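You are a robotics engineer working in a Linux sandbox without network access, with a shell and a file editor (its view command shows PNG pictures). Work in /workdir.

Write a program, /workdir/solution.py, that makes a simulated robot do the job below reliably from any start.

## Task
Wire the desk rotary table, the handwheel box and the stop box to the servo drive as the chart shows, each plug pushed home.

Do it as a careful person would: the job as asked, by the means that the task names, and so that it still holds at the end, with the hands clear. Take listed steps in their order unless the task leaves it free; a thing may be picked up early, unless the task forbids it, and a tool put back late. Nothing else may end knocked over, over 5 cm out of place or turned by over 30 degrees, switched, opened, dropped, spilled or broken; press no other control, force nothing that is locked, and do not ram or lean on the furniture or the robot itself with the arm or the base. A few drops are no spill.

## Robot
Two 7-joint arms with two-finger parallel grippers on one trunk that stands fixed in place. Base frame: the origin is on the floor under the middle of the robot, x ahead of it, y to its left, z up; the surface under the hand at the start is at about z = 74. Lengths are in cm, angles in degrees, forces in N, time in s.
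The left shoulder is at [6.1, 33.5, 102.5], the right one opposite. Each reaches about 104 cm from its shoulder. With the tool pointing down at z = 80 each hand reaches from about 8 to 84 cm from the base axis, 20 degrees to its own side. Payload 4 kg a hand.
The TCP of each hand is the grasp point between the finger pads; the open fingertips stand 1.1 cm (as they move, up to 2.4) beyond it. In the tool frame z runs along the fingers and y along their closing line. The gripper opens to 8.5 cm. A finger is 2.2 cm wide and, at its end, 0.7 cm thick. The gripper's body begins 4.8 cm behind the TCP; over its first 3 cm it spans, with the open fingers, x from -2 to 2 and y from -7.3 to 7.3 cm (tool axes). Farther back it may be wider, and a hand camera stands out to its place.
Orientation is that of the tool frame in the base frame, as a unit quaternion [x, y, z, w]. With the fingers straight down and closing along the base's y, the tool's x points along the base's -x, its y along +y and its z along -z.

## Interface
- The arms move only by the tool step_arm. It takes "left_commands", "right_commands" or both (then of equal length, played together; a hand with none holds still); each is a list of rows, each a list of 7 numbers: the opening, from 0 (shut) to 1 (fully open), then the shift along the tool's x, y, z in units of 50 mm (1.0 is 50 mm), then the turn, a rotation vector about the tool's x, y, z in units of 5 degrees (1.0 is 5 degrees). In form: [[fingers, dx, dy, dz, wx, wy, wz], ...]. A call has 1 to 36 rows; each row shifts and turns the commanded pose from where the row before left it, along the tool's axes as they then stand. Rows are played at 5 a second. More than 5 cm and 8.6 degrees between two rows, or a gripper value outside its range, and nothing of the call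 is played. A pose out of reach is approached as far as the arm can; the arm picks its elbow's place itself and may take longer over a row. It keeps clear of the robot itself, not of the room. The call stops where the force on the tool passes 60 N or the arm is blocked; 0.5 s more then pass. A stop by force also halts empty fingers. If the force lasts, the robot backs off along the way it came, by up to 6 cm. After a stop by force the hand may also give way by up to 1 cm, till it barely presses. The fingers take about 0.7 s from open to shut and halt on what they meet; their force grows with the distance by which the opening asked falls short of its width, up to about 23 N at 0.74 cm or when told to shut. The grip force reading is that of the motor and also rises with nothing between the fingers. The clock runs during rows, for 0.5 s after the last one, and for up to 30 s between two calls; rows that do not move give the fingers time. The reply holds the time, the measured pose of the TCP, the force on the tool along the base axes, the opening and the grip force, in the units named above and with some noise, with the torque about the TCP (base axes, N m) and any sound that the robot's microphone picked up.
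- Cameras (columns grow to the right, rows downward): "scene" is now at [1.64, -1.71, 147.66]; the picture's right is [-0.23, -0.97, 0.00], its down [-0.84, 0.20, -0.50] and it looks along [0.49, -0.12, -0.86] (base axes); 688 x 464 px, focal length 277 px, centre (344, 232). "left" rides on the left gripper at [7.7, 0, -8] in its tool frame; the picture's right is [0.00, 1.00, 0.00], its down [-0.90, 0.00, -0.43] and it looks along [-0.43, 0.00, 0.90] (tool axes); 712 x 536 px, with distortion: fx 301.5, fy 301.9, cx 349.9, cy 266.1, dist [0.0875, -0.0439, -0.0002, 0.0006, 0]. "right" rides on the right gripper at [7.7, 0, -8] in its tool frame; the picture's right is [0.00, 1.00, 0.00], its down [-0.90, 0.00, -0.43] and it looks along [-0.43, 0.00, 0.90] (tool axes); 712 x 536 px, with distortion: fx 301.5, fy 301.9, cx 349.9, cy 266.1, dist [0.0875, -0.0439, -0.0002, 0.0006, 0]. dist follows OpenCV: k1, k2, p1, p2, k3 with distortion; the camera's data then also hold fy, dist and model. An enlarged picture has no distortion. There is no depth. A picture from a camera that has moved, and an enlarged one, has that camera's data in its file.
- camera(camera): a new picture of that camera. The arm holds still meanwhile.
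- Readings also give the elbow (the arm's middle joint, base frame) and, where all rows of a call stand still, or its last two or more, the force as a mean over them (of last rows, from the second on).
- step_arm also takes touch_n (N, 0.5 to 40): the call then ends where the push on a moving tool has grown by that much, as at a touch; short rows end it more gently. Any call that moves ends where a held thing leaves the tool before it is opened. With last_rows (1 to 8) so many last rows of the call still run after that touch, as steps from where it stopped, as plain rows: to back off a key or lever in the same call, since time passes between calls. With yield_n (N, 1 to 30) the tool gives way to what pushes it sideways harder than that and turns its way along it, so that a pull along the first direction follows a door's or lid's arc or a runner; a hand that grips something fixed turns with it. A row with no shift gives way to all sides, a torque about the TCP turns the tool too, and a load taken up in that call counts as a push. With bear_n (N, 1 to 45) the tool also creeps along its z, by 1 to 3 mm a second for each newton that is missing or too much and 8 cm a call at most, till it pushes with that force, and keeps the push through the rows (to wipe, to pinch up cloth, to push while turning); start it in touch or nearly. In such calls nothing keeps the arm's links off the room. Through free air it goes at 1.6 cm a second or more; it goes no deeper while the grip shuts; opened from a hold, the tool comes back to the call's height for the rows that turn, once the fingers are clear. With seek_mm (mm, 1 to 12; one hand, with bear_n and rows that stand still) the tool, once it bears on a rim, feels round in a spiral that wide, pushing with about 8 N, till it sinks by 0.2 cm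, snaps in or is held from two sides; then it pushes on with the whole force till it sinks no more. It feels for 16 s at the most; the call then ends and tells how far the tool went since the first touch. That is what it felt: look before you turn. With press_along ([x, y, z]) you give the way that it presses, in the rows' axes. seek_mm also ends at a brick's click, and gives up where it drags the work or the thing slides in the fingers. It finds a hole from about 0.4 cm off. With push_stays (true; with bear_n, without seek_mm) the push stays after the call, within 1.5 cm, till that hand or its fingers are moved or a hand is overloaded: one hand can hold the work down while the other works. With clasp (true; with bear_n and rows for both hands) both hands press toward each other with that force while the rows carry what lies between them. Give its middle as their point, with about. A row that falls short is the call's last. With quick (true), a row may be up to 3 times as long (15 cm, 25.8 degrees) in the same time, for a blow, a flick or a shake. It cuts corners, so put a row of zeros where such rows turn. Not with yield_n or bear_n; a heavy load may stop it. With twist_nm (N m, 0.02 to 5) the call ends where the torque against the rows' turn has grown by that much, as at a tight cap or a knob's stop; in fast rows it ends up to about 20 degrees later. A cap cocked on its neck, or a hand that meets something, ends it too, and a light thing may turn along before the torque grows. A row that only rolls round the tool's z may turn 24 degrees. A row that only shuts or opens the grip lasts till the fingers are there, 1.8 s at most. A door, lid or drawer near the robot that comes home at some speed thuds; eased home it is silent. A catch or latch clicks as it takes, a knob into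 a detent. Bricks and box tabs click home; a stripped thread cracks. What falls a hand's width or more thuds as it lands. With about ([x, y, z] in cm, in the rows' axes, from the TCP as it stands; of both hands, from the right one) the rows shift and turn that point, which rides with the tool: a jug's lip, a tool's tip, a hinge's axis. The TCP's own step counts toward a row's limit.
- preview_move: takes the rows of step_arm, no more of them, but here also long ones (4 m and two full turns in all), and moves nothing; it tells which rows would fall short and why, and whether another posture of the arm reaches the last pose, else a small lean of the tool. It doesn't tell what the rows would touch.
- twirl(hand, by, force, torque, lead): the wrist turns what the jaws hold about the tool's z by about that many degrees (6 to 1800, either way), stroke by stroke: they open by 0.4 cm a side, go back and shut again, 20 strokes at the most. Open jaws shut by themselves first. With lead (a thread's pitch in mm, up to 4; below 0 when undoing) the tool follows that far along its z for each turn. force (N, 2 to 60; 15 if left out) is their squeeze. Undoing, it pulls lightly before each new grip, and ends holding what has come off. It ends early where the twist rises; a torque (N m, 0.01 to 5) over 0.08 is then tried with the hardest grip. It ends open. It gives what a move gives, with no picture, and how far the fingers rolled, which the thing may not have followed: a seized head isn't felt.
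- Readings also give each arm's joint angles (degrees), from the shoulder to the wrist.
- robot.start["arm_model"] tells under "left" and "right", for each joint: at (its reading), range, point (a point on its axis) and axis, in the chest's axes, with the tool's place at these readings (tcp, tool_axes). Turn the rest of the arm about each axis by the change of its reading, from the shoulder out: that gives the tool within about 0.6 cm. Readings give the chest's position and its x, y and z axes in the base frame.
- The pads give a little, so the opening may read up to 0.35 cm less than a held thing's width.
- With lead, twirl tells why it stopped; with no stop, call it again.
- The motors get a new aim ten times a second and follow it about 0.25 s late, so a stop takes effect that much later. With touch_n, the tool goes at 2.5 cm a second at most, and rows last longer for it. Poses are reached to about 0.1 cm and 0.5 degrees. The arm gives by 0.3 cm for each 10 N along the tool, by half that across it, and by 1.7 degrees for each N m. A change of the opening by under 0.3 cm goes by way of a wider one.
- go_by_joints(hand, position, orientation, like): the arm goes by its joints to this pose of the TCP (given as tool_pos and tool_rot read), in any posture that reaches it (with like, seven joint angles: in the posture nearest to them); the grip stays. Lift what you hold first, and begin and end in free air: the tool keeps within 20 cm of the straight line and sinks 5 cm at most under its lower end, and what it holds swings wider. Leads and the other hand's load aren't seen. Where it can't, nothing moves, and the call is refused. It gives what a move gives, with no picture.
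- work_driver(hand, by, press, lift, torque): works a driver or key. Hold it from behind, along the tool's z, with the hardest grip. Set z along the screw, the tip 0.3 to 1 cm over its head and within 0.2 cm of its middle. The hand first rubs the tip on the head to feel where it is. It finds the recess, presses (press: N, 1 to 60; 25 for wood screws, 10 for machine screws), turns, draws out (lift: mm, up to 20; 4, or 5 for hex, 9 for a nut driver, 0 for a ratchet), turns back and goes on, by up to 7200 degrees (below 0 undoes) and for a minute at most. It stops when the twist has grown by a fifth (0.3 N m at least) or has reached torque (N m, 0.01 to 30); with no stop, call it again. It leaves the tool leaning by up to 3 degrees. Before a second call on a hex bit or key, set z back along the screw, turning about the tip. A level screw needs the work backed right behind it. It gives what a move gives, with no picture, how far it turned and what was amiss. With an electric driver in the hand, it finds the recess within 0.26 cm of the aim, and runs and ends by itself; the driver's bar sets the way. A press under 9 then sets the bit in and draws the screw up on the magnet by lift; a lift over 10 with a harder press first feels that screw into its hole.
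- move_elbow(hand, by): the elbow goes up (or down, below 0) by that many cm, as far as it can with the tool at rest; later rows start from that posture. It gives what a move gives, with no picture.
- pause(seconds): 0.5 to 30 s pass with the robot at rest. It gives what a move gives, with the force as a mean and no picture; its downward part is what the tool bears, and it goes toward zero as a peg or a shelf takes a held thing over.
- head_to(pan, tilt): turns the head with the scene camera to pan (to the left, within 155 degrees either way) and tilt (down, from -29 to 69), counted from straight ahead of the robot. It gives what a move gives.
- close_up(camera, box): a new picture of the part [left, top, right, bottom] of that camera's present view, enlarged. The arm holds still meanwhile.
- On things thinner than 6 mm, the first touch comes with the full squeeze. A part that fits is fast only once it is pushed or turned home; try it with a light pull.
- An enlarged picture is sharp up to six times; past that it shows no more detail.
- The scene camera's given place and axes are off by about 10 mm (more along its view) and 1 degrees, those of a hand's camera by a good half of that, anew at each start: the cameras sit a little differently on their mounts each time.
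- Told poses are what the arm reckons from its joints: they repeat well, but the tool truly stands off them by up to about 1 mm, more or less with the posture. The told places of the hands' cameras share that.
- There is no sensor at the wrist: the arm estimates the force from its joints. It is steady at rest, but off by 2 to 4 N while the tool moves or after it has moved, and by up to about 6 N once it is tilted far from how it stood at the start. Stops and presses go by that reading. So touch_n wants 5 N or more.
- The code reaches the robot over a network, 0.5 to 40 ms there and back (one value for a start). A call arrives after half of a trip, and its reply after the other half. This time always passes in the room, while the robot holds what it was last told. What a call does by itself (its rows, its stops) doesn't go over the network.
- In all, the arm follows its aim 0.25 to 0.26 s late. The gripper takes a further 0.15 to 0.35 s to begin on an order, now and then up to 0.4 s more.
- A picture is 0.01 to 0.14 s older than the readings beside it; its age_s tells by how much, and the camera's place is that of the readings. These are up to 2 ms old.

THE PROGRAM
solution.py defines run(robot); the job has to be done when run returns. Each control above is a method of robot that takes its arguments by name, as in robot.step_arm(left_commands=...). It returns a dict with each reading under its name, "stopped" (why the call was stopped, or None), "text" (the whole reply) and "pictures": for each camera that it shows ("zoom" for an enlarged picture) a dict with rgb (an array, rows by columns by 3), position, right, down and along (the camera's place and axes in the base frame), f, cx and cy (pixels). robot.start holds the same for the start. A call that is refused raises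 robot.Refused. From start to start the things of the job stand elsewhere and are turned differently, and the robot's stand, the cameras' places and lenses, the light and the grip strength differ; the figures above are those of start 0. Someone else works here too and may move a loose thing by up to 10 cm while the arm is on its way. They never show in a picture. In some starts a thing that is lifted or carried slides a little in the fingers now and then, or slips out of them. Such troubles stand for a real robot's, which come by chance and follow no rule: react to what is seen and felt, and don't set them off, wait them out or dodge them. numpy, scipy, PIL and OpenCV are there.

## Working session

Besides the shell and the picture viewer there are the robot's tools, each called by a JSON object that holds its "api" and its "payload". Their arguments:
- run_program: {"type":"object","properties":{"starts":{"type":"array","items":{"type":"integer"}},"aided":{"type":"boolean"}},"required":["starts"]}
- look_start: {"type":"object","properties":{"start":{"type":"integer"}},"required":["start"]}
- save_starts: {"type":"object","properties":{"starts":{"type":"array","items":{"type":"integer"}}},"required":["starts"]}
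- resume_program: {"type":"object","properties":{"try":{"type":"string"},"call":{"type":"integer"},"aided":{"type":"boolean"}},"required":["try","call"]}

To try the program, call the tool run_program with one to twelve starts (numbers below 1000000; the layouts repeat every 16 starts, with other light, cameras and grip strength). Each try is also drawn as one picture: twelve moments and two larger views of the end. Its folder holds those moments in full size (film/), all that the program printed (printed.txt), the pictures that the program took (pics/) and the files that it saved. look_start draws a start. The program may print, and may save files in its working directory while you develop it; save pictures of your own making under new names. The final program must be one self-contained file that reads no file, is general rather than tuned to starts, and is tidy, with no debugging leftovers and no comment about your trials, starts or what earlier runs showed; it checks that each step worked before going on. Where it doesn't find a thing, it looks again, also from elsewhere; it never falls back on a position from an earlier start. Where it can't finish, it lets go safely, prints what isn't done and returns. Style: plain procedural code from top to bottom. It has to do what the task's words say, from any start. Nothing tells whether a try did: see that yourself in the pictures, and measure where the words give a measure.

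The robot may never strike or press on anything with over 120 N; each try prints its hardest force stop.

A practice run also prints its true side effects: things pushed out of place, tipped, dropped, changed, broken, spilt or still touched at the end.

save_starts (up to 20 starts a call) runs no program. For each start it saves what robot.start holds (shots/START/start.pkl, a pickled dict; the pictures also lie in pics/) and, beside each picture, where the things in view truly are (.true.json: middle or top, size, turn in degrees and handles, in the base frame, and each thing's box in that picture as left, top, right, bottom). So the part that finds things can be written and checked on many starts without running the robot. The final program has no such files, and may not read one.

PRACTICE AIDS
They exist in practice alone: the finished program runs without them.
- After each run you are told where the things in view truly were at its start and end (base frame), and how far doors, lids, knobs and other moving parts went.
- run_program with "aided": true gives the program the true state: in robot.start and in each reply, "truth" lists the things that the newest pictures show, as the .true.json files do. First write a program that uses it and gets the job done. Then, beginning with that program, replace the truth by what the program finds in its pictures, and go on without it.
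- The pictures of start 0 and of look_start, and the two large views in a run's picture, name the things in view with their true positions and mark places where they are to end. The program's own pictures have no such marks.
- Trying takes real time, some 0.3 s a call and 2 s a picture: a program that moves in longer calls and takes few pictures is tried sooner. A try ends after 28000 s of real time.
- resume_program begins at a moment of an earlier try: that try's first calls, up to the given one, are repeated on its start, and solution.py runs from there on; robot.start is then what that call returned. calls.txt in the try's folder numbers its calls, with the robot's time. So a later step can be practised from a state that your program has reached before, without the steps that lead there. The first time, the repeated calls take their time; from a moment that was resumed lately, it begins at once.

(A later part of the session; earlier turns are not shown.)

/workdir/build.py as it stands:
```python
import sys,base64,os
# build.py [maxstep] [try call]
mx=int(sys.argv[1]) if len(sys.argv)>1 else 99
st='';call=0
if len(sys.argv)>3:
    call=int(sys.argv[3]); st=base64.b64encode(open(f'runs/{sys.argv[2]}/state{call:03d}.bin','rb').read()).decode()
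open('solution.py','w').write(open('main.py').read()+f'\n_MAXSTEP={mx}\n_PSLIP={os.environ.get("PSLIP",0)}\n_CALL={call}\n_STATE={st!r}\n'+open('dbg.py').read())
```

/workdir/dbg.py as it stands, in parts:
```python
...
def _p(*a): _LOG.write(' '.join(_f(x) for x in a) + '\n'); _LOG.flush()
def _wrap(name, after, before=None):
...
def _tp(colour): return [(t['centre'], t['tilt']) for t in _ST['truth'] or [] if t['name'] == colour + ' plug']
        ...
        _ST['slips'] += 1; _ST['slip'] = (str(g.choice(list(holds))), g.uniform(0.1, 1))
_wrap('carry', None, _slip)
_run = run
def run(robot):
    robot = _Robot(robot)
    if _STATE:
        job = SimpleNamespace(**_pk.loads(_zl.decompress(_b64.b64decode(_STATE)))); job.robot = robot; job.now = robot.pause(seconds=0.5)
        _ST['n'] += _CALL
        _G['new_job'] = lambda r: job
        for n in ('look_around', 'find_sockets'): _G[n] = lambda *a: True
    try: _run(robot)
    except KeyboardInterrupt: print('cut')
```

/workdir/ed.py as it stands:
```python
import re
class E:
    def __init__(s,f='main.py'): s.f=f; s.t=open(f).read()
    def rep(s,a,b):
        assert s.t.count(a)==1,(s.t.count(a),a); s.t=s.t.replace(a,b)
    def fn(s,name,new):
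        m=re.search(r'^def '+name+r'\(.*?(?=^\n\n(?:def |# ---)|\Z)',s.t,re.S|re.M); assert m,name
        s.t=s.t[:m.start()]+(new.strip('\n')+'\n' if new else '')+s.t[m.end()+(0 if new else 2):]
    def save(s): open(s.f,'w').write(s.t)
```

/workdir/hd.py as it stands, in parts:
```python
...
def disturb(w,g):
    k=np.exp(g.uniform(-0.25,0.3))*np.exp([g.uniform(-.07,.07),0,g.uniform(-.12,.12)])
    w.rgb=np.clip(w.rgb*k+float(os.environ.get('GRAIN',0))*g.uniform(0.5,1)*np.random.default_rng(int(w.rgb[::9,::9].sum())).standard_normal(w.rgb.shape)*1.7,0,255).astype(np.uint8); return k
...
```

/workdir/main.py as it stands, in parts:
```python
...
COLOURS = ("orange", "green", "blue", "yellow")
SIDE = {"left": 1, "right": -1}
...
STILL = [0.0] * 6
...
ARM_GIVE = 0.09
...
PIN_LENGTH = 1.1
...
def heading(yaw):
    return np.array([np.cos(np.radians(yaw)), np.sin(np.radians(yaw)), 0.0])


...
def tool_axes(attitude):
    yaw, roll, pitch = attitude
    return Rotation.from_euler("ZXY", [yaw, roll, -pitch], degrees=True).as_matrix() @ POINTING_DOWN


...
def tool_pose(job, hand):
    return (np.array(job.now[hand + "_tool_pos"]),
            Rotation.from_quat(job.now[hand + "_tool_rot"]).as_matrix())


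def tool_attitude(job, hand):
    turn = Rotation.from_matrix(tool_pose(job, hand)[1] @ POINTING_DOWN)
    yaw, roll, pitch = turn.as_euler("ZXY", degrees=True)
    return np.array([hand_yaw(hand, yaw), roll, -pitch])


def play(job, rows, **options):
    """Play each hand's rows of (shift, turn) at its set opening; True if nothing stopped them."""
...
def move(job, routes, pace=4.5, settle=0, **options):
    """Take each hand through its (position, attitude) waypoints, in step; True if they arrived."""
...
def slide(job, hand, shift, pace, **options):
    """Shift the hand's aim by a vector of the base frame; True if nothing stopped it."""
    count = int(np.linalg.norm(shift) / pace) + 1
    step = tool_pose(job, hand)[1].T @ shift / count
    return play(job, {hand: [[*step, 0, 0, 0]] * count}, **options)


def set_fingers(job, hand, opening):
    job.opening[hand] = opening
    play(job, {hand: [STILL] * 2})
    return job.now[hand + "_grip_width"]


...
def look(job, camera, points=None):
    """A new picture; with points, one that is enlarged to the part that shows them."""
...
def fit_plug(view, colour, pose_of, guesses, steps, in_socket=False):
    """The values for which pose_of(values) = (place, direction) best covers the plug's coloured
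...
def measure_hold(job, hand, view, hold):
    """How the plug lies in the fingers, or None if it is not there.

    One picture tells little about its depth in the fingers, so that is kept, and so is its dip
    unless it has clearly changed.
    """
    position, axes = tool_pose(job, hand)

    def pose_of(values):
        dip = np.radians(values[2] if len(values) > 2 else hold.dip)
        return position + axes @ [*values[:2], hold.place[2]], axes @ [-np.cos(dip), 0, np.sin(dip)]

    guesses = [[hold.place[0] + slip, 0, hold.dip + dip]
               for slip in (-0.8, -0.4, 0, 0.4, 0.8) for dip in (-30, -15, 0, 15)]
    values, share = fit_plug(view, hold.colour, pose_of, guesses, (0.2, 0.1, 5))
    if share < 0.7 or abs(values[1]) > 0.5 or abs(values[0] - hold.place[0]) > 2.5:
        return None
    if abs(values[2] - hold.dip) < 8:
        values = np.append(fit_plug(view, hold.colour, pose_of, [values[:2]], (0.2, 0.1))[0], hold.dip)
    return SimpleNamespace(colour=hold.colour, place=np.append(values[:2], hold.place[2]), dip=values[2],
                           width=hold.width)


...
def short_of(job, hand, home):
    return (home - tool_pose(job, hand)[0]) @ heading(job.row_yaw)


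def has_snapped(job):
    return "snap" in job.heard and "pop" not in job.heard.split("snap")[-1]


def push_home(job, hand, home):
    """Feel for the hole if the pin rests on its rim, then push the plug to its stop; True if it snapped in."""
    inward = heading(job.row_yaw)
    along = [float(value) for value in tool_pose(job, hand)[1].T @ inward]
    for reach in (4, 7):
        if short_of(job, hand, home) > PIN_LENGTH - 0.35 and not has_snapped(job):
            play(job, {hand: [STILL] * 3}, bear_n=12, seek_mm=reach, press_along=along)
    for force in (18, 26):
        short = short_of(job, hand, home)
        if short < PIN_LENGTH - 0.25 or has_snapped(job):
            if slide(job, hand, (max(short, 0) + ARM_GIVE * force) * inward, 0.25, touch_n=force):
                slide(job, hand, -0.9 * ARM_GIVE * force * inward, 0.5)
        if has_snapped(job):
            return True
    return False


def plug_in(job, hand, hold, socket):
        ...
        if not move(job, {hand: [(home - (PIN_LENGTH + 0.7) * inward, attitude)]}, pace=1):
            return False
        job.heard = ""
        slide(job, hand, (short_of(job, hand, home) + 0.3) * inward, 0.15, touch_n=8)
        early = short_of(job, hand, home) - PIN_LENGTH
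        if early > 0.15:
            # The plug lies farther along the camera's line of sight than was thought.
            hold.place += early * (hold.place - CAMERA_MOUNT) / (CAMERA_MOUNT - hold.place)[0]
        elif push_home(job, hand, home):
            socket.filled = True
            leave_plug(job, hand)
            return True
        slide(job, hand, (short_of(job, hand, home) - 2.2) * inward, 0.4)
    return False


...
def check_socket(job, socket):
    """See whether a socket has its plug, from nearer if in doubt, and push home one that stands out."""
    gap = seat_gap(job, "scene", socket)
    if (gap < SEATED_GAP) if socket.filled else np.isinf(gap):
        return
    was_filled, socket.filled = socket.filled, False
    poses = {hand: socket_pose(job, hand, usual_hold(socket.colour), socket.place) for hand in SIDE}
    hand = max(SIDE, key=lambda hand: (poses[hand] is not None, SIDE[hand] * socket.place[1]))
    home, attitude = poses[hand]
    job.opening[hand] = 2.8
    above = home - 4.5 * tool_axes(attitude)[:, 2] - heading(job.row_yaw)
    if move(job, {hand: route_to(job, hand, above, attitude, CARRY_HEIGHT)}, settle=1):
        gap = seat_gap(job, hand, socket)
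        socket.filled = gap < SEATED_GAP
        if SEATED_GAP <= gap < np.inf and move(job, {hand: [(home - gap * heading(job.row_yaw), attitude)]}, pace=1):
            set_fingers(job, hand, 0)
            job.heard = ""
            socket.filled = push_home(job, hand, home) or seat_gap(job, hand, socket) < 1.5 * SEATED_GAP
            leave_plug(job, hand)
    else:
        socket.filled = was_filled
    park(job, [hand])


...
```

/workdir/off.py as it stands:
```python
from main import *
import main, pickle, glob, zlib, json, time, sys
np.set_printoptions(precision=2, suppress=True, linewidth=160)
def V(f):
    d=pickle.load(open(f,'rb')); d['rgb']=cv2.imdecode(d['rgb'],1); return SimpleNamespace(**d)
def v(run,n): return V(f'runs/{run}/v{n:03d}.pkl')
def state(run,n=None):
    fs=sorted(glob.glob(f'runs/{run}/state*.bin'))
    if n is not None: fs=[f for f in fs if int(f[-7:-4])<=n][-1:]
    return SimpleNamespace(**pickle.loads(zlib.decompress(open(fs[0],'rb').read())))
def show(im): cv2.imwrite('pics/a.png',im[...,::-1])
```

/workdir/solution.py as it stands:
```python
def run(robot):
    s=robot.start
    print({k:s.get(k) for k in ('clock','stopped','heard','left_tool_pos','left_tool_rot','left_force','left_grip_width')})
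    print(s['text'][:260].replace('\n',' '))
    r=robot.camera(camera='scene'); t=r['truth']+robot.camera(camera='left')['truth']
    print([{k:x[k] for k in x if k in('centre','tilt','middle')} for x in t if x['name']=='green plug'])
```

```bash
cd /workdir && cat > t_f.py <<'E'
from ed import *
e=E()
e.rep('''def push_home(job, hand, home):
    """Feel for the hole if the pin rests on its rim, then push the plug to its stop; True if it snapped in."""
    inward = heading(job.row_yaw)
''','''def push_home(job, hand, home, socket):
    """Feel for the hole if the pin rests on its rim, then push the plug to its stop; True if it snapped in."""
    inward, attitude = heading(job.row_yaw), tool_attitude(job, hand)
''')
e.rep('''seek_mm=reach, press_along=along)
''','''seek_mm=reach, press_along=along)
            # Feeling tilts the hand, and a tilted plug jams short of its stop: turn it back about the hole.
            position, axes = tool_pose(job, hand)
            move(job, {hand: [(socket.place + tool_axes(attitude) @ axes.T @ (position - socket.place), attitude)]})
''')
e.rep('elif push_home(job, hand, home):','elif push_home(job, hand, home, socket):')
e.rep('''            socket.filled = push_home(job, hand, home) or''','''            socket.filled = push_home(job, hand, home, socket) or''')
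e.save()
e=E('dbg.py')
e.rep("_wrap('carry', None, _slip)\n","""_wrap('carry', None, _slip)
if _AIMERR:
    _ss = sight_socket
    def sight_socket(job, v, s):
        a = np.random.default_rng(_ST['n']).uniform(0, 7); e = _AIMERR * np.random.default_rng(_ST['n'] + 1).uniform(0.6, 1)
        _p('   aimerr', e * np.array([np.cos(a), np.sin(a)]))
        return _ss(job, v, s) + e * np.array([0, np.cos(a), np.sin(a)])
    def _after(job, hand):
        look(job, hand); p = tool_pose(job, hand)[0]
        _p('   seated', tool_attitude(job, hand), [t for c in COLOURS for t in _tp(c) if np.linalg.norm(t[0] - p) < 3])
    _wrap('leave_plug', None, _after)
    _wrap('play', lambda r, job, rows, **k: 'seek_mm' in k and _p('   tilted', tool_attitude(job, list(rows)[0])))
""")
e.save()
e=E('build.py'); e.rep("\\n_CALL=","\\n_AIMERR={os.environ.get(\"AIMERR\",0)}\\n_CALL="); e.save()
E
python3 t_f.py && AIMERR=0.3 python3 build.py 40 && python3 -c "import ast;ast.parse(open('solution.py').read())"
```

```text
(no output)
```

{"api": "run_program", "payload": {"starts": [40103,40035,664009], "aided": true}}

```text
start 40103: the program ran to its end; ended at 504 s after 319 calls; force stops 0; side effects: none; picture: runs/046_start40103/film.png
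truly, at the start (base frame, cm): orange lead middle [44.6, 20.8, 74.3]; orange plug middle [46.7, 42.9, 74.7], turned -5.0 degrees; orange plug middle [42.8, -1.3, 74.7], turned -5.0 degrees; green lead middle [38.6, 21.4, 74.3]; green plug middle [41.7, 43.4, 74.7], turned -8.0 degrees; green plug middle [35.8, -0.6, 74.7], turned -8.0 degrees; blue lead middle [44.9, 4.2, 74.3]; blue plug middle [43.1, 26.3, 74.8], turned 94.0 degrees; blue plug middle [45.4, -18.0, 74.7], turned 1.0 degrees; yellow lead middle [30.4, -2.0, 74.3]; yellow plug middle [25.1, 19.6, 74.7], turned 14.0 degrees; yellow plug middle [36.0, -23.4, 74.7], turned 14.0 degrees; wiring chart middle [73.3, 9.4, 91.4], turned -95.0 degrees; motor cover middle [49.0, 66.5, 75.0], turned -70.0 degrees
truly, at the end (base frame, cm): orange lead middle [37.1, 23.4, 76.6]; orange plug middle [47.7, 35.1, 78.2], turned -22.0 degrees; orange plug middle [47.7, 12.0, 78.2], turned -67.0 degrees; green lead middle [36.0, 23.4, 76.1]; green plug middle [47.7, 28.9, 78.2], turned -63.0 degrees; green plug middle [47.7, 18.0, 78.2], turned 150.0 degrees; blue lead middle [36.0, -5.1, 76.0]; blue plug middle [47.7, 0.0, 78.2], turned -154.0 degrees; blue plug middle [47.7, -10.5, 78.2], turned -67.0 degrees; yellow lead middle [37.8, -7.2, 76.7]; yellow plug middle [47.7, 6.0, 78.2], turned -107.0 degrees; yellow plug middle [47.7, -20.7, 78.2], turned -137.0 degrees; cracked disc middle [29.5, -64.0, 74.8], turned -90.0 degrees; new disc middle [39.5, -56.0, 76.2], turned -90.0 degrees; magnet rotor middle [31.5, 70.0, 76.1], turned -90.0 degrees; disc carrier middle [39.5, -56.0, 75.1], turned -90.0 degrees
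All plugs are home.

start 40035: the program ran to its end; ended at 459 s after 302 calls; force stops 0; side effects: none; picture: runs/046_start40035/film.png
truly, at the start (base frame, cm): orange lead middle [44.7, -1.4, 74.6]; orange plug middle [47.5, 20.6, 74.7], turned 4.0 degrees; orange plug middle [41.5, -23.3, 74.7], turned -6.0 degrees; green lead middle [47.4, 6.5, 74.3]; green plug middle [50.5, 28.3, 74.7], turned -6.0 degrees; green plug middle [45.4, -15.5, 74.7], turned -4.0 degrees; blue lead middle [44.2, 5.6, 74.4]; blue plug middle [38.3, 27.0, 74.7], turned 15.0 degrees; blue plug middle [50.2, -15.7, 74.7], turned 14.0 degrees; yellow lead middle [29.9, -5.8, 74.3]; yellow plug middle [30.5, 16.4, 74.7], turned -2.0 degrees; yellow plug middle [29.5, -27.9, 74.7], turned -2.0 degrees; wiring chart middle [76.1, -4.1, 91.4], turned -88.0 degrees
truly, at the end (base frame, cm): orange lead middle [42.1, 18.4, 76.4]; orange plug middle [52.7, 30.1, 78.1], turned 176.0 degrees; orange plug middle [52.7, 7.0, 78.2], turned 13.0 degrees; green lead middle [41.0, 18.2, 75.9]; green plug middle [52.7, 23.9, 78.1], turned -171.0 degrees; green plug middle [52.7, 13.0, 78.2], turned 53.0 degrees; blue lead middle [41.0, -10.1, 75.9]; blue plug middle [52.7, -5.0, 78.2], turned 150.0 degrees; blue plug middle [52.7, -15.5, 78.1], turned 8.0 degrees; yellow lead middle [42.8, -12.3, 76.6]; yellow plug middle [52.7, 1.0, 78.2], turned 131.0 degrees; yellow plug middle [52.7, -25.7, 78.1], turned -22.0 degrees; magnet rotor middle [36.5, 65.0, 76.1], turned -90.0 degrees; cracked disc middle [34.5, -69.0, 74.8], turned -90.0 degrees; new disc middle [44.5, -61.0, 76.2], turned -90.0 degrees; disc carrier middle [44.5, -61.0, 75.1], turned -90.0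 degrees
All plugs are home.

start 664009: the program ran to its end; ended at 432 s after 290 calls; force stops 0; side effects: none; picture: runs/046_start664009/film.png
truly, at the start (base frame, cm): orange lead middle [49.0, 4.6, 74.3]; orange plug middle [48.0, 26.7, 74.7], turned -1.0 degrees; orange plug middle [50.1, -17.5, 74.7], turned -1.0 degrees; green lead middle [45.6, -4.1, 74.5]; green plug middle [50.6, 17.5, 74.7], turned -9.0 degrees; green plug middle [40.5, -25.7, 74.7], turned 165.0 degrees; blue lead middle [34.6, 3.0, 74.3]; blue plug middle [32.9, 25.1, 74.7], turned 4.0 degrees; blue plug middle [36.6, -19.1, 74.7], turned 5.0 degrees; yellow lead middle [40.2, -16.0, 74.3]; yellow plug middle [36.4, 5.8, 74.7], turned 4.0 degrees; yellow plug middle [45.6, -37.5, 74.7], turned 13.0 degrees; wiring chart middle [76.9, 8.9, 91.4], turned -92.0 degrees
truly, at the end (base frame, cm): orange lead middle [42.1, 13.5, 76.5]; orange plug middle [52.7, 25.1, 78.2], turned -41.0 degrees; orange plug middle [52.7, 2.0, 78.2], turned -94.0 degrees; green lead middle [41.0, 13.4, 76.0]; green plug middle [52.7, 18.9, 78.1], turned -170.0 degrees; green plug middle [52.7, 8.0, 78.2], turned 127.0 degrees; blue lead middle [41.0, -15.1, 76.1]; blue plug middle [52.7, -10.0, 78.2], turned 102.0 degrees; blue plug middle [52.7, -20.5, 78.2], turned -43.0 degrees; yellow lead middle [43.0, -17.3, 75.9]; yellow plug middle [52.7, -4.0, 78.2], turned 162.0 degrees; yellow plug middle [52.7, -30.7, 78.1], turned 3.0 degrees; magnet rotor middle [36.5, 60.0, 76.1], turned -90.0 degrees; new disc middle [44.5, -66.0, 76.2], turned -90.0 degrees; cracked disc middle [34.5, -74.0, 74.8], turned -90.0 degrees; disc carrier middle [44.5, -66.0, 75.1],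 turned -90.0 degrees
All plugs are home.
```

```bash
cd /workdir && for r in runs/046_*; do echo $r; grep -h "aimerr\|tilted\|push \|seated\|plugged False" $r/log.txt | tr '\n' ' ' | sed 's/aimerr/\n/g; s/  */ /g; s/end-aim//g' | cut -c1-200; echo; done
```

```text
runs/046_start40035
 
 [-0.27 0.07] tilted [1.15 -0.22 -1.38] push True  [0.20 0.27 -0.17] seated [0.34 -0.23 -0.34] [[[52.70 13.00 78.20] 91]] 
 [-0.13 -0.18] push True  [0.09 0.10 0.08] seated [0.46 0.58 -0.57] [[[52.70 23.90 78.10] 93]] 
 [-0.16 -0.13] push True  [0.19 0.12 0.00] seated [0.46 0.12 -0.80] [[[52.70 7.00 78.20] 91]] 
 [0.28 0.07] tilted [0.56 0.70 -1.83] push True  [0.14 -0.28 -0.20] seated [0.46 0.35 -0.57] [[[52.70 30.10 78.10] 93]] 
 [0.18 -0.02] push True  [0.09 -0.14 0.02] seated [-0.12 0.11 -0.69] [[[52.70 -5.00 78.20] 91]] 
 [-0.18 0.05] push True  [-0.12 0.13 -0.05] seated [0.80 -0.11 -1.03] [[[52.70 -15.50 78.10] 93]] 
 [-0.25 0.11] tilted [0.11 0.23 -2.06] push True  [0.14 0.26 -0.11] seated [-0.23 0.46 -0.80] [[[52.70 1.00 78.20] 90]] 
 [-0.25 0.01] tilted [0.11 0.12 -0.80] push True  [0.08 0.19 -0.02] seated [0.23 -0.57 -0.92] [[[52.70 -25.70 78.20] 91]] 

runs/046_start40103
 
 [0.01 0.29] tilted [0.24 -0.57 -2.41] push True  [0.12 0.06 -0.22] seated [0.12 -0.46 -0.92] [[[47.70 18.00 78.30] 88]] 
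 [0.15 -0.11] tilted [0.22 0.58 -2.06] push True  [0.06 -0.18 0.18] seated [-0.00 0.69 -0.69] [[[47.70 28.90 78.20] 89]] 
 [0.27 0.07] tilted [0.34 0.12 -1.26] push True  [0.11 -0.19 -0.10] seated [0.46 -0.34 -0.35] [[[47.70 12.00 78.20] 90]] 
 [0.20 0.08] tilted [-0.11 -0.12 -2.06] push True  [0.11 -0.18 -0.11] seated [0.00 -0.11 -0.57] [[[47.70 35.10 78.20] 89]] 
 [0.19 0.13] tilted [-0.14 0.91 -3.55] push True  [-0.02 -0.23 -0.10] seated [-0.35 0.68 -1.03] [[[47.70 0.00 78.10] 91]] 
 [-0.05 0.23] tilted [0.57 0.01 -2.29] push True  [0.07 0.12 -0.16] seated [0.23 -0.80 -0.80] [[[47.70 -10.50 78.20] 89]] 
 [0.25 -0.09] tilted [-0.57 -0.01 -1.49] push True  [0.09 -0.28 0.11] seated [-0.80 0.34 -0.92] [[[47.70 6.00 78.20] 90]] 
 [-0.24 -0.12] tilted [-0.22 -0.46 -1.83] push True  [0.07 0.29 0.16] seated [-0.11 -0.69 -1.03] [[[47.70 -20.70 78.20] 89]] 

runs/046_start664009
 
 [0.26 0.11] tilted [0.91 0.47 -1.49] push True  [0.07 -0.30 -0.08] seated [0.46 -0.34 -0.80] [[[52.70 8.00 78.20] 89]] 
 [-0.26 -0.01] push True  [0.02 0.23 0.00] seated [0.45 0.58 -0.80] [[[52.70 18.90 78.10] 92]] 
 [0.24 0.02] push True  [0.06 -0.19 -0.01] seated [-0.23 -0.34 -0.46] [[[52.70 2.00 78.20] 90]] 
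 [0.01 0.25] push True  [0.06 0.01 -0.19] seated [-0.57 0.11 -0.34] [[[52.70 25.10 78.20] 89]] 
 [0.29 -0.08] push True  [0.11 -0.21 0.06] seated [-0.34 0.11 -0.34] [[[52.70 -10.00 78.20] 90]] 
 [-0.00 -0.24] tilted [-0.11 -0.35 -2.41] push True  [0.10 -0.02 0.33] seated [0.12 -0.23 -0.80] [[[52.70 -20.50 78.20] 90]] 
 [0.22 0.05] push True  [0.12 -0.14 -0.07] seated [-0.23 0.46 -0.34] [[[52.70 -4.00 78.20] 90]] 
 [-0.13 0.19] tilted [0.58 -0.33 -1.95] push True  [-0.01 0.12 -0.24] seated [0.23 0.00 -0.46] [[[52.70 -30.70 78.10] 93]] 
```

```bash
cd /workdir && cat main.py > solution.py && cat >> solution.py <<'E'


def run(robot):
    job=SimpleNamespace(robot=robot,now=robot.start,heard='',opening=dict.fromkeys(SIDE,0),row_yaw=0.0)
    hand=max(SIDE,key=lambda h:job.now[h+'_tool_pos'][0])
    def tr(tag):
        p=tool_pose(job,hand)[0]
        t=[(x['name'],x['centre'],x['tilt']) for x in robot.camera(camera=hand)['truth'] if 'plug' in x['name'] and np.linalg.norm(x['centre']-p)<3]
        print(tag,p,tool_attitude(job,hand).round(1),job.heard,t); return np.array(t[0][1])
    c=tr('start'); place=np.array([5*round((c[0]-47.6)/5)+49.03,c[1],78.2]); attitude=(0,0,0)
    position, axes = tool_pose(job, hand)
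    move(job, {hand: [(place + tool_axes(attitude) @ axes.T @ (position - place), attitude)]})
    tr('straight')
    push_home(job,hand,place+[-2.0,0,1.68],SimpleNamespace(place=place)); tr('pushed')
    set_fingers(job,hand,2.8); tr('open')
E
```

```text
(no output)
```

{"api": "resume_program", "payload": {"try": "040_start40103", "call": 133, "aided": true}}

```text
start 40103: the program ran to its end; ended at 246 s after 7 calls; force stops 0; side effects: none; picture: runs/047_start40103/film.png
truly, at the start (base frame, cm): orange lead middle [44.6, 20.8, 74.3]; orange plug middle [46.7, 42.9, 74.7], turned -5.0 degrees; orange plug middle [42.8, -1.3, 74.7], turned -5.0 degrees; green lead middle [38.6, 21.4, 74.3]; green plug middle [41.7, 43.4, 74.7], turned -8.0 degrees; green plug middle [35.8, -0.6, 74.7], turned -8.0 degrees; blue lead middle [44.9, 4.2, 74.3]; blue plug middle [43.1, 26.3, 74.8], turned 94.0 degrees; blue plug middle [45.4, -18.0, 74.7], turned 1.0 degrees; yellow lead middle [30.4, -2.0, 74.3]; yellow plug middle [25.1, 19.6, 74.7], turned 14.0 degrees; yellow plug middle [36.0, -23.4, 74.7], turned 14.0 degrees; wiring chart middle [73.3, 9.4, 91.4], turned -95.0 degrees; motor cover middle [49.0, 66.5, 75.0], turned -70.0 degrees
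truly, at the end (base frame, cm): orange lead middle [44.5, 20.8, 74.3]; orange plug middle [46.7, 42.9, 74.7], turned -5.0 degrees; orange plug middle [42.8, -1.3, 74.8], turned 176.0 degrees; green lead middle [36.0, 23.3, 76.2]; green plug middle [47.7, 28.9, 78.2], turned -77.0 degrees; green plug middle [47.7, 18.0, 78.2], turned 88.0 degrees; blue lead middle [34.9, -21.8, 74.3]; blue plug middle [32.4, 0.1, 74.7], turned 8.0 degrees; blue plug middle [39.9, -43.2, 74.8], turned -164.0 degrees; yellow lead middle [29.5, -17.4, 74.3]; yellow plug middle [26.7, 4.5, 74.7], turned 9.0 degrees; yellow plug middle [34.0, -38.9, 74.7], turned 11.0 degrees; cracked disc middle [29.5, -64.0, 74.8], turned -90.0 degrees; new disc middle [39.5, -56.0, 76.2], turned -90.0 degrees; disc carrier middle [39.5, -56.0, 75.1], turned -90.0 degrees; wiring chart middle [73.3, 9.4, 91.4], turned -95.0 degrees
start [46.96 28.82 80.1 ] [ 1.   0.7 -5. ]  [('green plug', [47.4, 28.9, 78.4], 85)]
straight [46.81 28.87 79.9 ] [ 0.2  0.2 -0.3]  [('green plug', [47.4, 28.9, 78.2], 90)]
pushed [47.08 28.9  79.94] [ 0.1  0.  -0.7] snap [('green plug', [47.7, 28.9, 78.2], 90)]
open [47.11 28.88 79.96] [ 0.1  0.  -0.2] snap [('green plug', [47.7, 28.9, 78.2], 90)]
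```

{"api": "resume_program", "payload": {"try": "040_start40035", "call": 154, "aided": true}}

```text
start 40035: the program ran to its end; ended at 261 s after 8 calls; force stops 0; side effects: none; picture: runs/048_start40035/film.png
truly, at the start (base frame, cm): orange lead middle [44.7, -1.4, 74.6]; orange plug middle [47.5, 20.6, 74.7], turned 4.0 degrees; orange plug middle [41.5, -23.3, 74.7], turned -6.0 degrees; green lead middle [47.4, 6.5, 74.3]; green plug middle [50.5, 28.3, 74.7], turned -6.0 degrees; green plug middle [45.4, -15.5, 74.7], turned -4.0 degrees; blue lead middle [44.2, 5.6, 74.4]; blue plug middle [38.3, 27.0, 74.7], turned 15.0 degrees; blue plug middle [50.2, -15.7, 74.7], turned 14.0 degrees; yellow lead middle [29.9, -5.8, 74.3]; yellow plug middle [30.5, 16.4, 74.7], turned -2.0 degrees; yellow plug middle [29.5, -27.9, 74.7], turned -2.0 degrees; wiring chart middle [76.1, -4.1, 91.4], turned -88.0 degrees
truly, at the end (base frame, cm): orange lead middle [32.4, 28.8, 74.3]; orange plug middle [37.8, 50.2, 74.7], turned -15.0 degrees; orange plug middle [30.3, 6.9, 74.7], turned -4.0 degrees; green lead middle [40.8, 18.2, 76.0]; green plug middle [52.2, 23.9, 78.1], turned -175.0 degrees; green plug middle [52.7, 13.0, 78.2], turned 18.0 degrees; blue lead middle [39.1, -26.9, 74.3]; blue plug middle [36.3, -5.1, 74.7], turned 10.0 degrees; blue plug middle [45.1, -48.0, 74.7], turned 21.0 degrees; yellow lead middle [32.8, -22.9, 74.3]; yellow plug middle [30.4, -1.0, 74.7], turned 8.0 degrees; yellow plug middle [37.9, -44.3, 74.7], turned 16.0 degrees; cracked disc middle [34.5, -69.0, 74.8], turned -90.0 degrees; new disc middle [44.5, -61.0, 76.2], turned -90.0 degrees; disc carrier middle [44.5, -61.0,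 75.1], turned -90.0 degrees; wiring chart middle [76.1, -4.1, 91.4], turned -88.0 degrees
start [51.59 23.93 79.52] [-0.3 -0.8 -1.6]  [('green plug', [52.2, 23.9, 77.9], 96)]
straight [51.56 23.91 79.43] [ 0.1  0.  -0.1]  [('green plug', [52.2, 23.9, 77.9], 98)]
pushed [52.15 23.9  79.27] [-0.2  0.5 -2.2]  [('green plug', [52.3, 23.9, 77.8], 100)]
open [51.92 23.9  79.25] [-0.2  0.5 -1.7]  [('green plug', [52.2, 23.9, 78.1], 94)]
```

```bash
cd /workdir && cat > t_f.py <<'E'
from ed import *
e=E()
e.fn('push_home','''def press(job, hand, home, force):
    """Push the plug straight on till it bears with that force, and ease off again."""
    inward = heading(job.row_yaw)
    if slide(job, hand, (max(short_of(job, hand, home), 0) + ARM_GIVE * force) * inward, 0.25, touch_n=force):
        slide(job, hand, -0.9 * ARM_GIVE * force * inward, 0.5)


def feel_for_hole(job, hand, socket, reach):
    """Feel round for the hole. That tilts the hand, which would jam the plug, so turn it back about the hole."""
    attitude = tool_attitude(job, hand)
    along = [float(value) for value in tool_axes(attitude).T @ heading(job.row_yaw)]
    play(job, {hand: [STILL] * 3}, bear_n=12, seek_mm=reach, press_along=along)
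    position, axes = tool_pose(job, hand)
    move(job, {hand: [(socket.place + tool_axes(attitude) @ axes.T @ (position - socket.place), attitude)]})


def push_home(job, hand, home, socket):
    """Get the pin past the socket's rim, then push the plug to its stop; True if it snapped in."""
    def is_on_rim():
        return short_of(job, hand, home) > PIN_LENGTH - 0.3 and not has_snapped(job)

    if is_on_rim():
        press(job, hand, home, 14)
    for reach in (4, 7):
        if is_on_rim():
            feel_for_hole(job, hand, socket, reach)
    for force in (18, 26):
        if not is_on_rim():
            press(job, hand, home, force)
        if has_snapped(job) and short_of(job, hand, home) < 0:
            break
    return has_snapped(job)
''')
e.save()
E
python3 t_f.py; cat main.py > solution.py && cat >> solution.py <<'E'


def run(robot):
    job=SimpleNamespace(robot=robot,now=robot.start,heard='',opening=dict.fromkeys(SIDE,0),row_yaw=0.0)
    hand=max(SIDE,key=lambda h:job.now[h+'_tool_pos'][0])
    def tr(tag):
        p=tool_pose(job,hand)[0]
        t=[(x['name'],x['centre'],x['tilt']) for x in robot.camera(camera=hand)['truth'] if 'plug' in x['name'] and np.linalg.norm(x['centre']-p)<3]
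        print(tag,p,tool_attitude(job,hand).round(1),job.heard,t); return np.array(t[0][1])
    c=tr('start'); place=np.array([5*round((c[0]-47)/5)+49.03,c[1],78.2])
    home=tool_pose(job,hand)[0]+[place[0]-1.4-c[0],0,0]
    global press
    p0=press
    def press(*a): p0(*a); tr(f'press{a[-1]}')
    push_home(job,hand,home,SimpleNamespace(place=place))
    set_fingers(job,hand,2.8); tr('open')
E
```

```text
(no output)
```

{"api": "resume_program", "payload": {"try": "040_start40035", "call": 153, "aided": true}}

```text
start 40035: the program ran to its end; ended at 260 s after 11 calls; force stops 0; side effects: none; picture: runs/049_start40035/film.png
truly, at the start (base frame, cm): orange lead middle [44.7, -1.4, 74.6]; orange plug middle [47.5, 20.6, 74.7], turned 4.0 degrees; orange plug middle [41.5, -23.3, 74.7], turned -6.0 degrees; green lead middle [47.4, 6.5, 74.3]; green plug middle [50.5, 28.3, 74.7], turned -6.0 degrees; green plug middle [45.4, -15.5, 74.7], turned -4.0 degrees; blue lead middle [44.2, 5.6, 74.4]; blue plug middle [38.3, 27.0, 74.7], turned 15.0 degrees; blue plug middle [50.2, -15.7, 74.7], turned 14.0 degrees; yellow lead middle [29.9, -5.8, 74.3]; yellow plug middle [30.5, 16.4, 74.7], turned -2.0 degrees; yellow plug middle [29.5, -27.9, 74.7], turned -2.0 degrees; wiring chart middle [76.1, -4.1, 91.4], turned -88.0 degrees
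truly, at the end (base frame, cm): orange lead middle [32.4, 28.8, 74.3]; orange plug middle [37.8, 50.2, 74.7], turned -15.0 degrees; orange plug middle [30.3, 6.9, 74.7], turned -4.0 degrees; green lead middle [41.0, 18.2, 76.0]; green plug middle [52.6, 23.9, 78.1], turned -170.0 degrees; green plug middle [52.7, 13.0, 78.2], turned 18.0 degrees; blue lead middle [39.1, -26.9, 74.3]; blue plug middle [36.3, -5.1, 74.7], turned 10.0 degrees; blue plug middle [45.1, -48.0, 74.7], turned 21.0 degrees; yellow lead middle [32.8, -22.9, 74.3]; yellow plug middle [30.4, -1.0, 74.7], turned 8.0 degrees; yellow plug middle [37.9, -44.3, 74.7], turned 16.0 degrees; cracked disc middle [34.5, -69.0, 74.8], turned -90.0 degrees; new disc middle [44.5, -61.0, 76.2], turned -90.0 degrees; disc carrier middle [44.5, -61.0, 75.1], turned -90.0 degrees; wiring chart middle [76.1, -4.1, 91.4], turned -88.0 degrees
start [50.91 23.87 79.8 ] [ 0.1  0.1 -0.1]  [('green plug', [51.5, 23.9, 78.2], 98)]
press14 [50.97 23.9  79.73] [-0.1  0.3 -0.7]  [('green plug', [51.5, 23.9, 78.2], 98)]
press18 [51.75 23.9  79.46] [-0.2  0.3 -1.3]  [('green plug', [52.3, 23.9, 77.9], 97)]
press26 [52.2  23.89 79.51] [-0.2  0.6 -2.6] snap [('green plug', [52.6, 23.9, 78.0], 97)]
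open [52.19 23.89 79.52] [-0.4  0.6 -2.2] snap [('green plug', [52.6, 23.9, 78.1], 93)]
```

{"api": "resume_program", "payload": {"try": "040_start40103", "call": 132, "aided": true}}

```text
start 40103: the program ran to its end; ended at 235 s after 7 calls; force stops 0; side effects: none; picture: runs/050_start40103/film.png
truly, at the start (base frame, cm): orange lead middle [44.6, 20.8, 74.3]; orange plug middle [46.7, 42.9, 74.7], turned -5.0 degrees; orange plug middle [42.8, -1.3, 74.7], turned -5.0 degrees; green lead middle [38.6, 21.4, 74.3]; green plug middle [41.7, 43.4, 74.7], turned -8.0 degrees; green plug middle [35.8, -0.6, 74.7], turned -8.0 degrees; blue lead middle [44.9, 4.2, 74.3]; blue plug middle [43.1, 26.3, 74.8], turned 94.0 degrees; blue plug middle [45.4, -18.0, 74.7], turned 1.0 degrees; yellow lead middle [30.4, -2.0, 74.3]; yellow plug middle [25.1, 19.6, 74.7], turned 14.0 degrees; yellow plug middle [36.0, -23.4, 74.7], turned 14.0 degrees; wiring chart middle [73.3, 9.4, 91.4], turned -95.0 degrees; motor cover middle [49.0, 66.5, 75.0], turned -70.0 degrees
truly, at the end (base frame, cm): orange lead middle [44.5, 20.8, 74.3]; orange plug middle [46.7, 42.9, 74.7], turned -5.0 degrees; orange plug middle [42.8, -1.3, 74.8], turned 176.0 degrees; green lead middle [36.0, 23.3, 76.2]; green plug middle [47.7, 28.9, 78.2], turned -98.0 degrees; green plug middle [47.7, 18.0, 78.2], turned 90.0 degrees; blue lead middle [34.9, -21.8, 74.3]; blue plug middle [32.4, 0.1, 74.7], turned 8.0 degrees; blue plug middle [39.9, -43.2, 74.8], turned -164.0 degrees; yellow lead middle [29.5, -17.4, 74.3]; yellow plug middle [26.7, 4.5, 74.7], turned 9.0 degrees; yellow plug middle [34.0, -38.9, 74.7], turned 11.0 degrees; cracked disc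 middle [29.5, -64.0, 74.8], turned -90.0 degrees; new disc middle [39.5, -56.0, 76.2], turned -90.0 degrees; disc carrier middle [39.5, -56.0, 75.1], turned -90.0 degrees; wiring chart middle [73.3, 9.4, 91.4], turned -95.0 degrees
start [46.08 28.88 79.86] [ 0.   0.3 -0. ]  [('green plug', [46.7, 28.9, 78.2], 90)]
press14 [46.83 28.9  79.87] [ 0.1  0.3 -0.2]  [('green plug', [47.5, 28.9, 78.2], 90)]
press18 [47.06 28.88 79.9 ] [-0.   0.5 -0.3] snap [('green plug', [47.7, 28.9, 78.2], 90)]
open [47.07 28.89 79.78] [-0.   0.5 -0.3] snap [('green plug', [47.7, 28.9, 78.2], 90)]
```

```bash
cd /workdir && cat > t_d.py <<'E'
import glob,re,numpy as np
R=[]
for lg in sorted(glob.glob('runs/0*/log.txt')):
    if int(lg[5:8])<28: continue
    t=open(lg).read()
    for m in re.finditer(r'fit \[\S+ \S+ (\S+)\] (\S+)\n  hold (\d+) \{colour=(\w+) place=\[.*?\] dip=(\S+) .*?true \[\[\[.*?\] (\d+)\]',t):
        R.append((float(m[1])-float(m[5]),90-int(m[6]),float(m[5]),lg[5:-8],m[3],m[4]))
a=np.array([r[:2] for r in R]); print(len(a)); 
for v in np.unique(a[:,1]): s=a[a[:,1]==v,0]; print(v,len(s),s.mean().round(1),s.std().round(1),s.min(),s.max())
print([r for r in R if abs(r[1])>3 or abs(r[0])>5])
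E
python3 t_d.py; python3 hd.py "(0,1)" main
```

```text
48
-5.0 1 -2.0 0.0 -1.99 -1.99
-4.0 1 -3.7 0.0 -3.73 -3.73
-3.0 6 -1.5 0.4 -2.01 -0.98
-2.0 2 -0.4 0.1 -0.52 -0.26
-1.0 6 0.3 0.9 -1.2 1.42
0.0 31 0.5 0.9 -2.03 1.7
1.0 1 0.4 0.0 0.45 0.45
[(-1.99, -5, 0.0, '046_start40035', '238', 'blue'), (-3.73, -4, 0.0, '046_start664009', '269', 'yellow')]
main seed 0 x [-0.19  0.06  0.23] y [-0.11  0.17] dip [-7. -1.  1.  2.  3.] share [0.85 0.89] bad 0 
main seed 1 x [-0.19  0.06  0.24] y [-0.11  0.17] dip [-7. -1.  1.  2.  4.] share [0.81 0.89] bad 0 
```

```bash
cd /workdir && cat > t_d.py <<'E'
from hd import *
import re
R=[]
for lg in sorted(glob.glob('runs/0*/log.txt')):
    if int(lg[5:8])<13 or lg[5:8]=='021': continue
    run=lg[5:-8]; picked={}
    for line in open(lg):
        m=re.match(r'  pick \{hand=(\w+)',line)
        if m: hand=m[1]
        m=re.match(r'  picked \{colour=(\w+) place=\[(.*?)\] dip=(\S+)',line)
        if m: picked[hand]=SimpleNamespace(colour=m[1],place=np.array(m[2].split(),float),dip=float(m[3]))
        m=re.match(r'  hold (\d+) .*true \[\[\[(.*?)\] (\d+)\]',line)
        if m and os.path.exists(f'runs/{run}/v{int(m[1]):03d}.pkl'): R.append((run,int(m[1]),dict(picked),np.array(m[2].split(),float),int(m[3])))
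def f(a):
    i,seed=a; run,n,picked,true,tilt=R[i]; w=v(run,n); h=picked[w.camera]
    if seed: disturb(w,np.random.default_rng([i,seed]))
    job=SimpleNamespace(now=w.now); p,A=tool_pose(job,w.camera); tdip=tool_attitude(job,w.camera)[2]+90-tilt; out=[tdip-h.dip]
    for piv in (0,1):
        def pose_of(val):
            dip=np.radians(val[2]); return p+A@[*val[:2],h.place[2]-piv*val[0]*np.radians(val[2]-h.dip)],A@[-np.cos(dip),0,np.sin(dip)]
        gs=[[h.place[0]+s,0,h.dip+x] for s in (-.8,-.4,0,.4,.8) for x in (-30,-15,0,15)]
        out.append(fit_plug(w,h.colour,pose_of,gs,(0.2,0.1,5))[0][2]-h.dip)
    return out+[true[2]-h.place[2]]
with mp.Pool(2) as pool:
  for seed in (0,1):
    a=np.array(pool.map(f,[(i,seed) for i in range(len(R))])); print(len(a))
    for lo,hi in ((-90,-6),(-6,-3.5),(-3.5,-2),(-2,-1),(-1,1),(1,90)):
        s=a[(a[:,0]>=lo)&(a[:,0]<hi)]
        if len(s): print(lo,hi,len(s),'mean',s.mean(0),'sd',s.std(0),'min',s.min(0)[1:3],'max',s.max(0)[1:3])
E
python3 t_d.py
```

```text
274
-90 -6 1 mean [-7.   -7.14 -6.22 -0.22] sd [0. 0. 0. 0.] min [-7.14 -6.22] max [-7.14 -6.22]
-6 -3.5 7 mean [-4.22 -2.46 -2.12 -0.  ] sd [0.25 0.88 0.78 0.06] min [-3.74 -3.4 ] max [-1.47 -1.25]
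-3.5 -2 13 mean [-2.88 -1.4  -1.12  0.01] sd [0.33 0.43 0.41 0.07] min [-2.01 -1.69] max [-0.53 -0.3 ]
-2 -1 11 mean [-1.39 -0.36 -0.16 -0.  ] sd [0.37 0.96 0.9  0.05] min [-2.44 -2.31] max [1.25 1.28]
-1 1 242 mean [-0.05  0.61  0.12 -0.01] sd [0.31 0.85 5.09 0.06] min [ -2.47 -45.7 ] max [3.08 3.  ]
274
-90 -6 1 mean [-7.   -6.78 -5.72 -0.22] sd [0. 0. 0. 0.] min [-6.78 -5.72] max [-6.78 -5.72]
-6 -3.5 7 mean [-4.22 -2.72 -2.43 -0.  ] sd [0.25 1.14 1.09 0.06] min [-5.03 -4.62] max [-1.38 -1.13]
-3.5 -2 13 mean [-2.88 -1.62 -1.37  0.01] sd [0.33 0.52 0.45 0.07] min [-2.32 -1.96] max [-0.44 -0.32]
-2 -1 11 mean [-1.39 -0.57 -0.4  -0.  ] sd [0.37 1.2  1.16 0.05] min [-2.82 -2.68] max [1.29 1.39]
-1 1 242 mean [-0.05  0.56 -0.03 -0.01] sd [0.31 0.96 5.18 0.06] min [ -2.45 -45.7 ] max [3.22 3.17]
```

```bash
cd /workdir && python3 - <<'E'
from ed import *
e=E(); e.rep("if abs(values[2] - hold.dip) < 8:","if abs(values[2] - hold.dip) < 3.5:"); e.save()
E
cp main.py main_v12.py; AIMERR=0.45 python3 build.py 40
```

```text
(no output)
```

{"api": "run_program", "payload": {"starts": [40035,3200,536007], "aided": true}}

```text
start 40035: the program ran to its end; ended at 494 s after 316 calls; force stops 0; side effects: none; picture: runs/051_start40035/film.png
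truly, at the start (base frame, cm): orange lead middle [44.7, -1.4, 74.6]; orange plug middle [47.5, 20.6, 74.7], turned 4.0 degrees; orange plug middle [41.5, -23.3, 74.7], turned -6.0 degrees; green lead middle [47.4, 6.5, 74.3]; green plug middle [50.5, 28.3, 74.7], turned -6.0 degrees; green plug middle [45.4, -15.5, 74.7], turned -4.0 degrees; blue lead middle [44.2, 5.6, 74.4]; blue plug middle [38.3, 27.0, 74.7], turned 15.0 degrees; blue plug middle [50.2, -15.7, 74.7], turned 14.0 degrees; yellow lead middle [29.9, -5.8, 74.3]; yellow plug middle [30.5, 16.4, 74.7], turned -2.0 degrees; yellow plug middle [29.5, -27.9, 74.7], turned -2.0 degrees; wiring chart middle [76.1, -4.1, 91.4], turned -88.0 degrees
truly, at the end (base frame, cm): orange lead middle [42.1, 18.4, 76.4]; orange plug middle [52.7, 30.1, 78.1], turned 179.0 degrees; orange plug middle [52.7, 7.0, 78.1], turned -4.0 degrees; green lead middle [41.0, 18.3, 75.9]; green plug middle [52.7, 23.9, 78.2], turned 146.0 degrees; green plug middle [52.7, 13.0, 78.2], turned 44.0 degrees; blue lead middle [41.1, -10.1, 76.0]; blue plug middle [52.7, -5.0, 78.2], turned 166.0 degrees; blue plug middle [52.7, -15.5, 78.2], turned -14.0 degrees; yellow lead middle [42.8, -12.3, 76.6]; yellow plug middle [52.7, 1.0, 78.1], turned -171.0 degrees; yellow plug middle [52.7, -25.7, 78.2], turned -12.0 degrees; magnet rotor middle [36.5, 65.0, 76.1], turned -90.0 degrees; cracked disc middle [34.5, -69.0, 74.8], turned -90.0 degrees; new disc middle [44.5, -61.0, 76.2], turned -90.0 degrees; disc carrier middle [44.5, -61.0, 75.1], turned -90.0 degrees
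All plugs are home.

start 3200: the program ran to its end; ended at 504 s after 320 calls; force stops 0; side effects: none; picture: runs/051_start3200/film.png
truly, at the start (base frame, cm): orange lead middle [43.0, -11.6, 74.3]; orange plug middle [46.2, 10.4, 74.7], turned -9.0 degrees; orange plug middle [41.6, -33.7, 74.7], turned 1.0 degrees; green lead middle [40.3, -1.5, 74.3]; green plug middle [45.2, 20.2, 74.7], turned -13.0 degrees; green plug middle [35.7, -23.2, 74.7], turned -13.0 degrees; blue lead middle [39.1, -18.7, 74.3]; blue plug middle [39.8, 3.5, 74.7], turned 77.0 degrees; blue plug middle [38.9, -40.9, 74.7], turned 2.0 degrees; yellow lead middle [27.9, -21.8, 74.3]; yellow plug middle [29.9, 0.4, 74.7], turned -5.0 degrees; yellow plug middle [26.1, -43.9, 74.7], turned -5.0 degrees; wiring chart middle [70.5, -7.4, 91.4], turned -80.0 degrees
truly, at the end (base frame, cm): orange lead middle [37.1, 3.5, 76.6]; orange plug middle [47.7, 15.1, 78.2], turned -66.0 degrees; orange plug middle [47.7, -8.0, 78.2], turned 95.0 degrees; green lead middle [36.1, 3.3, 76.1]; green plug middle [47.7, 8.9, 78.2], turned -80.0 degrees; green plug middle [47.7, -2.0, 78.2], turned -55.0 degrees; blue lead middle [36.1, -25.1, 76.0]; blue plug middle [47.7, -20.0, 78.2], turned -74.0 degrees; blue plug middle [47.7, -30.5, 78.2], turned -95.0 degrees; yellow lead middle [37.8, -27.3, 76.7]; yellow plug middle [47.7, -14.0, 78.1], turned -163.0 degrees; yellow plug middle [47.7, -40.7, 78.2], turned 131.0 degrees; magnet rotor middle [31.5, 50.0, 76.1], turned -90.0 degrees; motor stator middle [42.5, 71.0, 77.6], turned -90.0 degrees; new disc middle [39.5, -76.0, 76.2], turned -90.0 degrees; disc carrier middle [39.5, -76.0, 75.1], turned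 -90.0 degrees
All plugs are home.

start 536007: the program ran to its end; ended at 450 s after 297 calls; force stops 0; side effects: none; picture: runs/051_start536007/film.png
truly, at the start (base frame, cm): orange lead middle [44.6, 20.8, 74.3]; orange plug middle [46.7, 42.8, 74.7], turned -5.0 degrees; orange plug middle [42.8, -1.3, 74.7], turned -5.0 degrees; green lead middle [38.6, 21.4, 74.3]; green plug middle [41.7, 43.4, 74.7], turned -8.0 degrees; green plug middle [35.8, -0.6, 74.7], turned -8.0 degrees; blue lead middle [44.9, 4.2, 74.3]; blue plug middle [43.1, 26.2, 74.8], turned 94.0 degrees; blue plug middle [45.4, -18.0, 74.7], turned 1.0 degrees; yellow lead middle [30.4, -2.0, 74.3]; yellow plug middle [25.1, 19.6, 74.7], turned 14.0 degrees; yellow plug middle [36.0, -23.5, 74.7], turned 14.0 degrees; wiring chart middle [73.3, 9.4, 91.4], turned -95.0 degrees; motor cover middle [49.0, 66.5, 75.0], turned -70.0 degrees
truly, at the end (base frame, cm): orange lead middle [37.1, 23.5, 76.5]; orange plug middle [47.7, 35.1, 78.2], turned -133.0 degrees; orange plug middle [47.7, 12.0, 78.1], turned -25.0 degrees; green lead middle [36.0, 23.3, 76.0]; green plug middle [47.7, 28.9, 78.2], turned -79.0 degrees; green plug middle [47.7, 18.0, 78.1], turned -9.0 degrees; blue lead middle [36.0, -5.1, 76.1]; blue plug middle [47.7, 0.0, 78.2], turned 41.0 degrees; blue plug middle [47.7, -10.5, 78.2], turned 17.0 degrees; yellow lead middle [37.8, -7.3, 76.7]; yellow plug middle [47.7, 6.0, 78.2], turned 79.0 degrees; yellow plug middle [47.7, -20.7, 78.1], turned -9.0 degrees; cracked disc middle [29.5, -64.0, 74.8], turned -90.0 degrees; new disc middle [39.5, -56.0, 76.2], turned -90.0 degrees; magnet rotor middle [31.5, 70.0, 76.1], turned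 -90.0 degrees; disc carrier middle [39.5, -56.0, 75.1], turned -90.0 degrees
All plugs are home.
```

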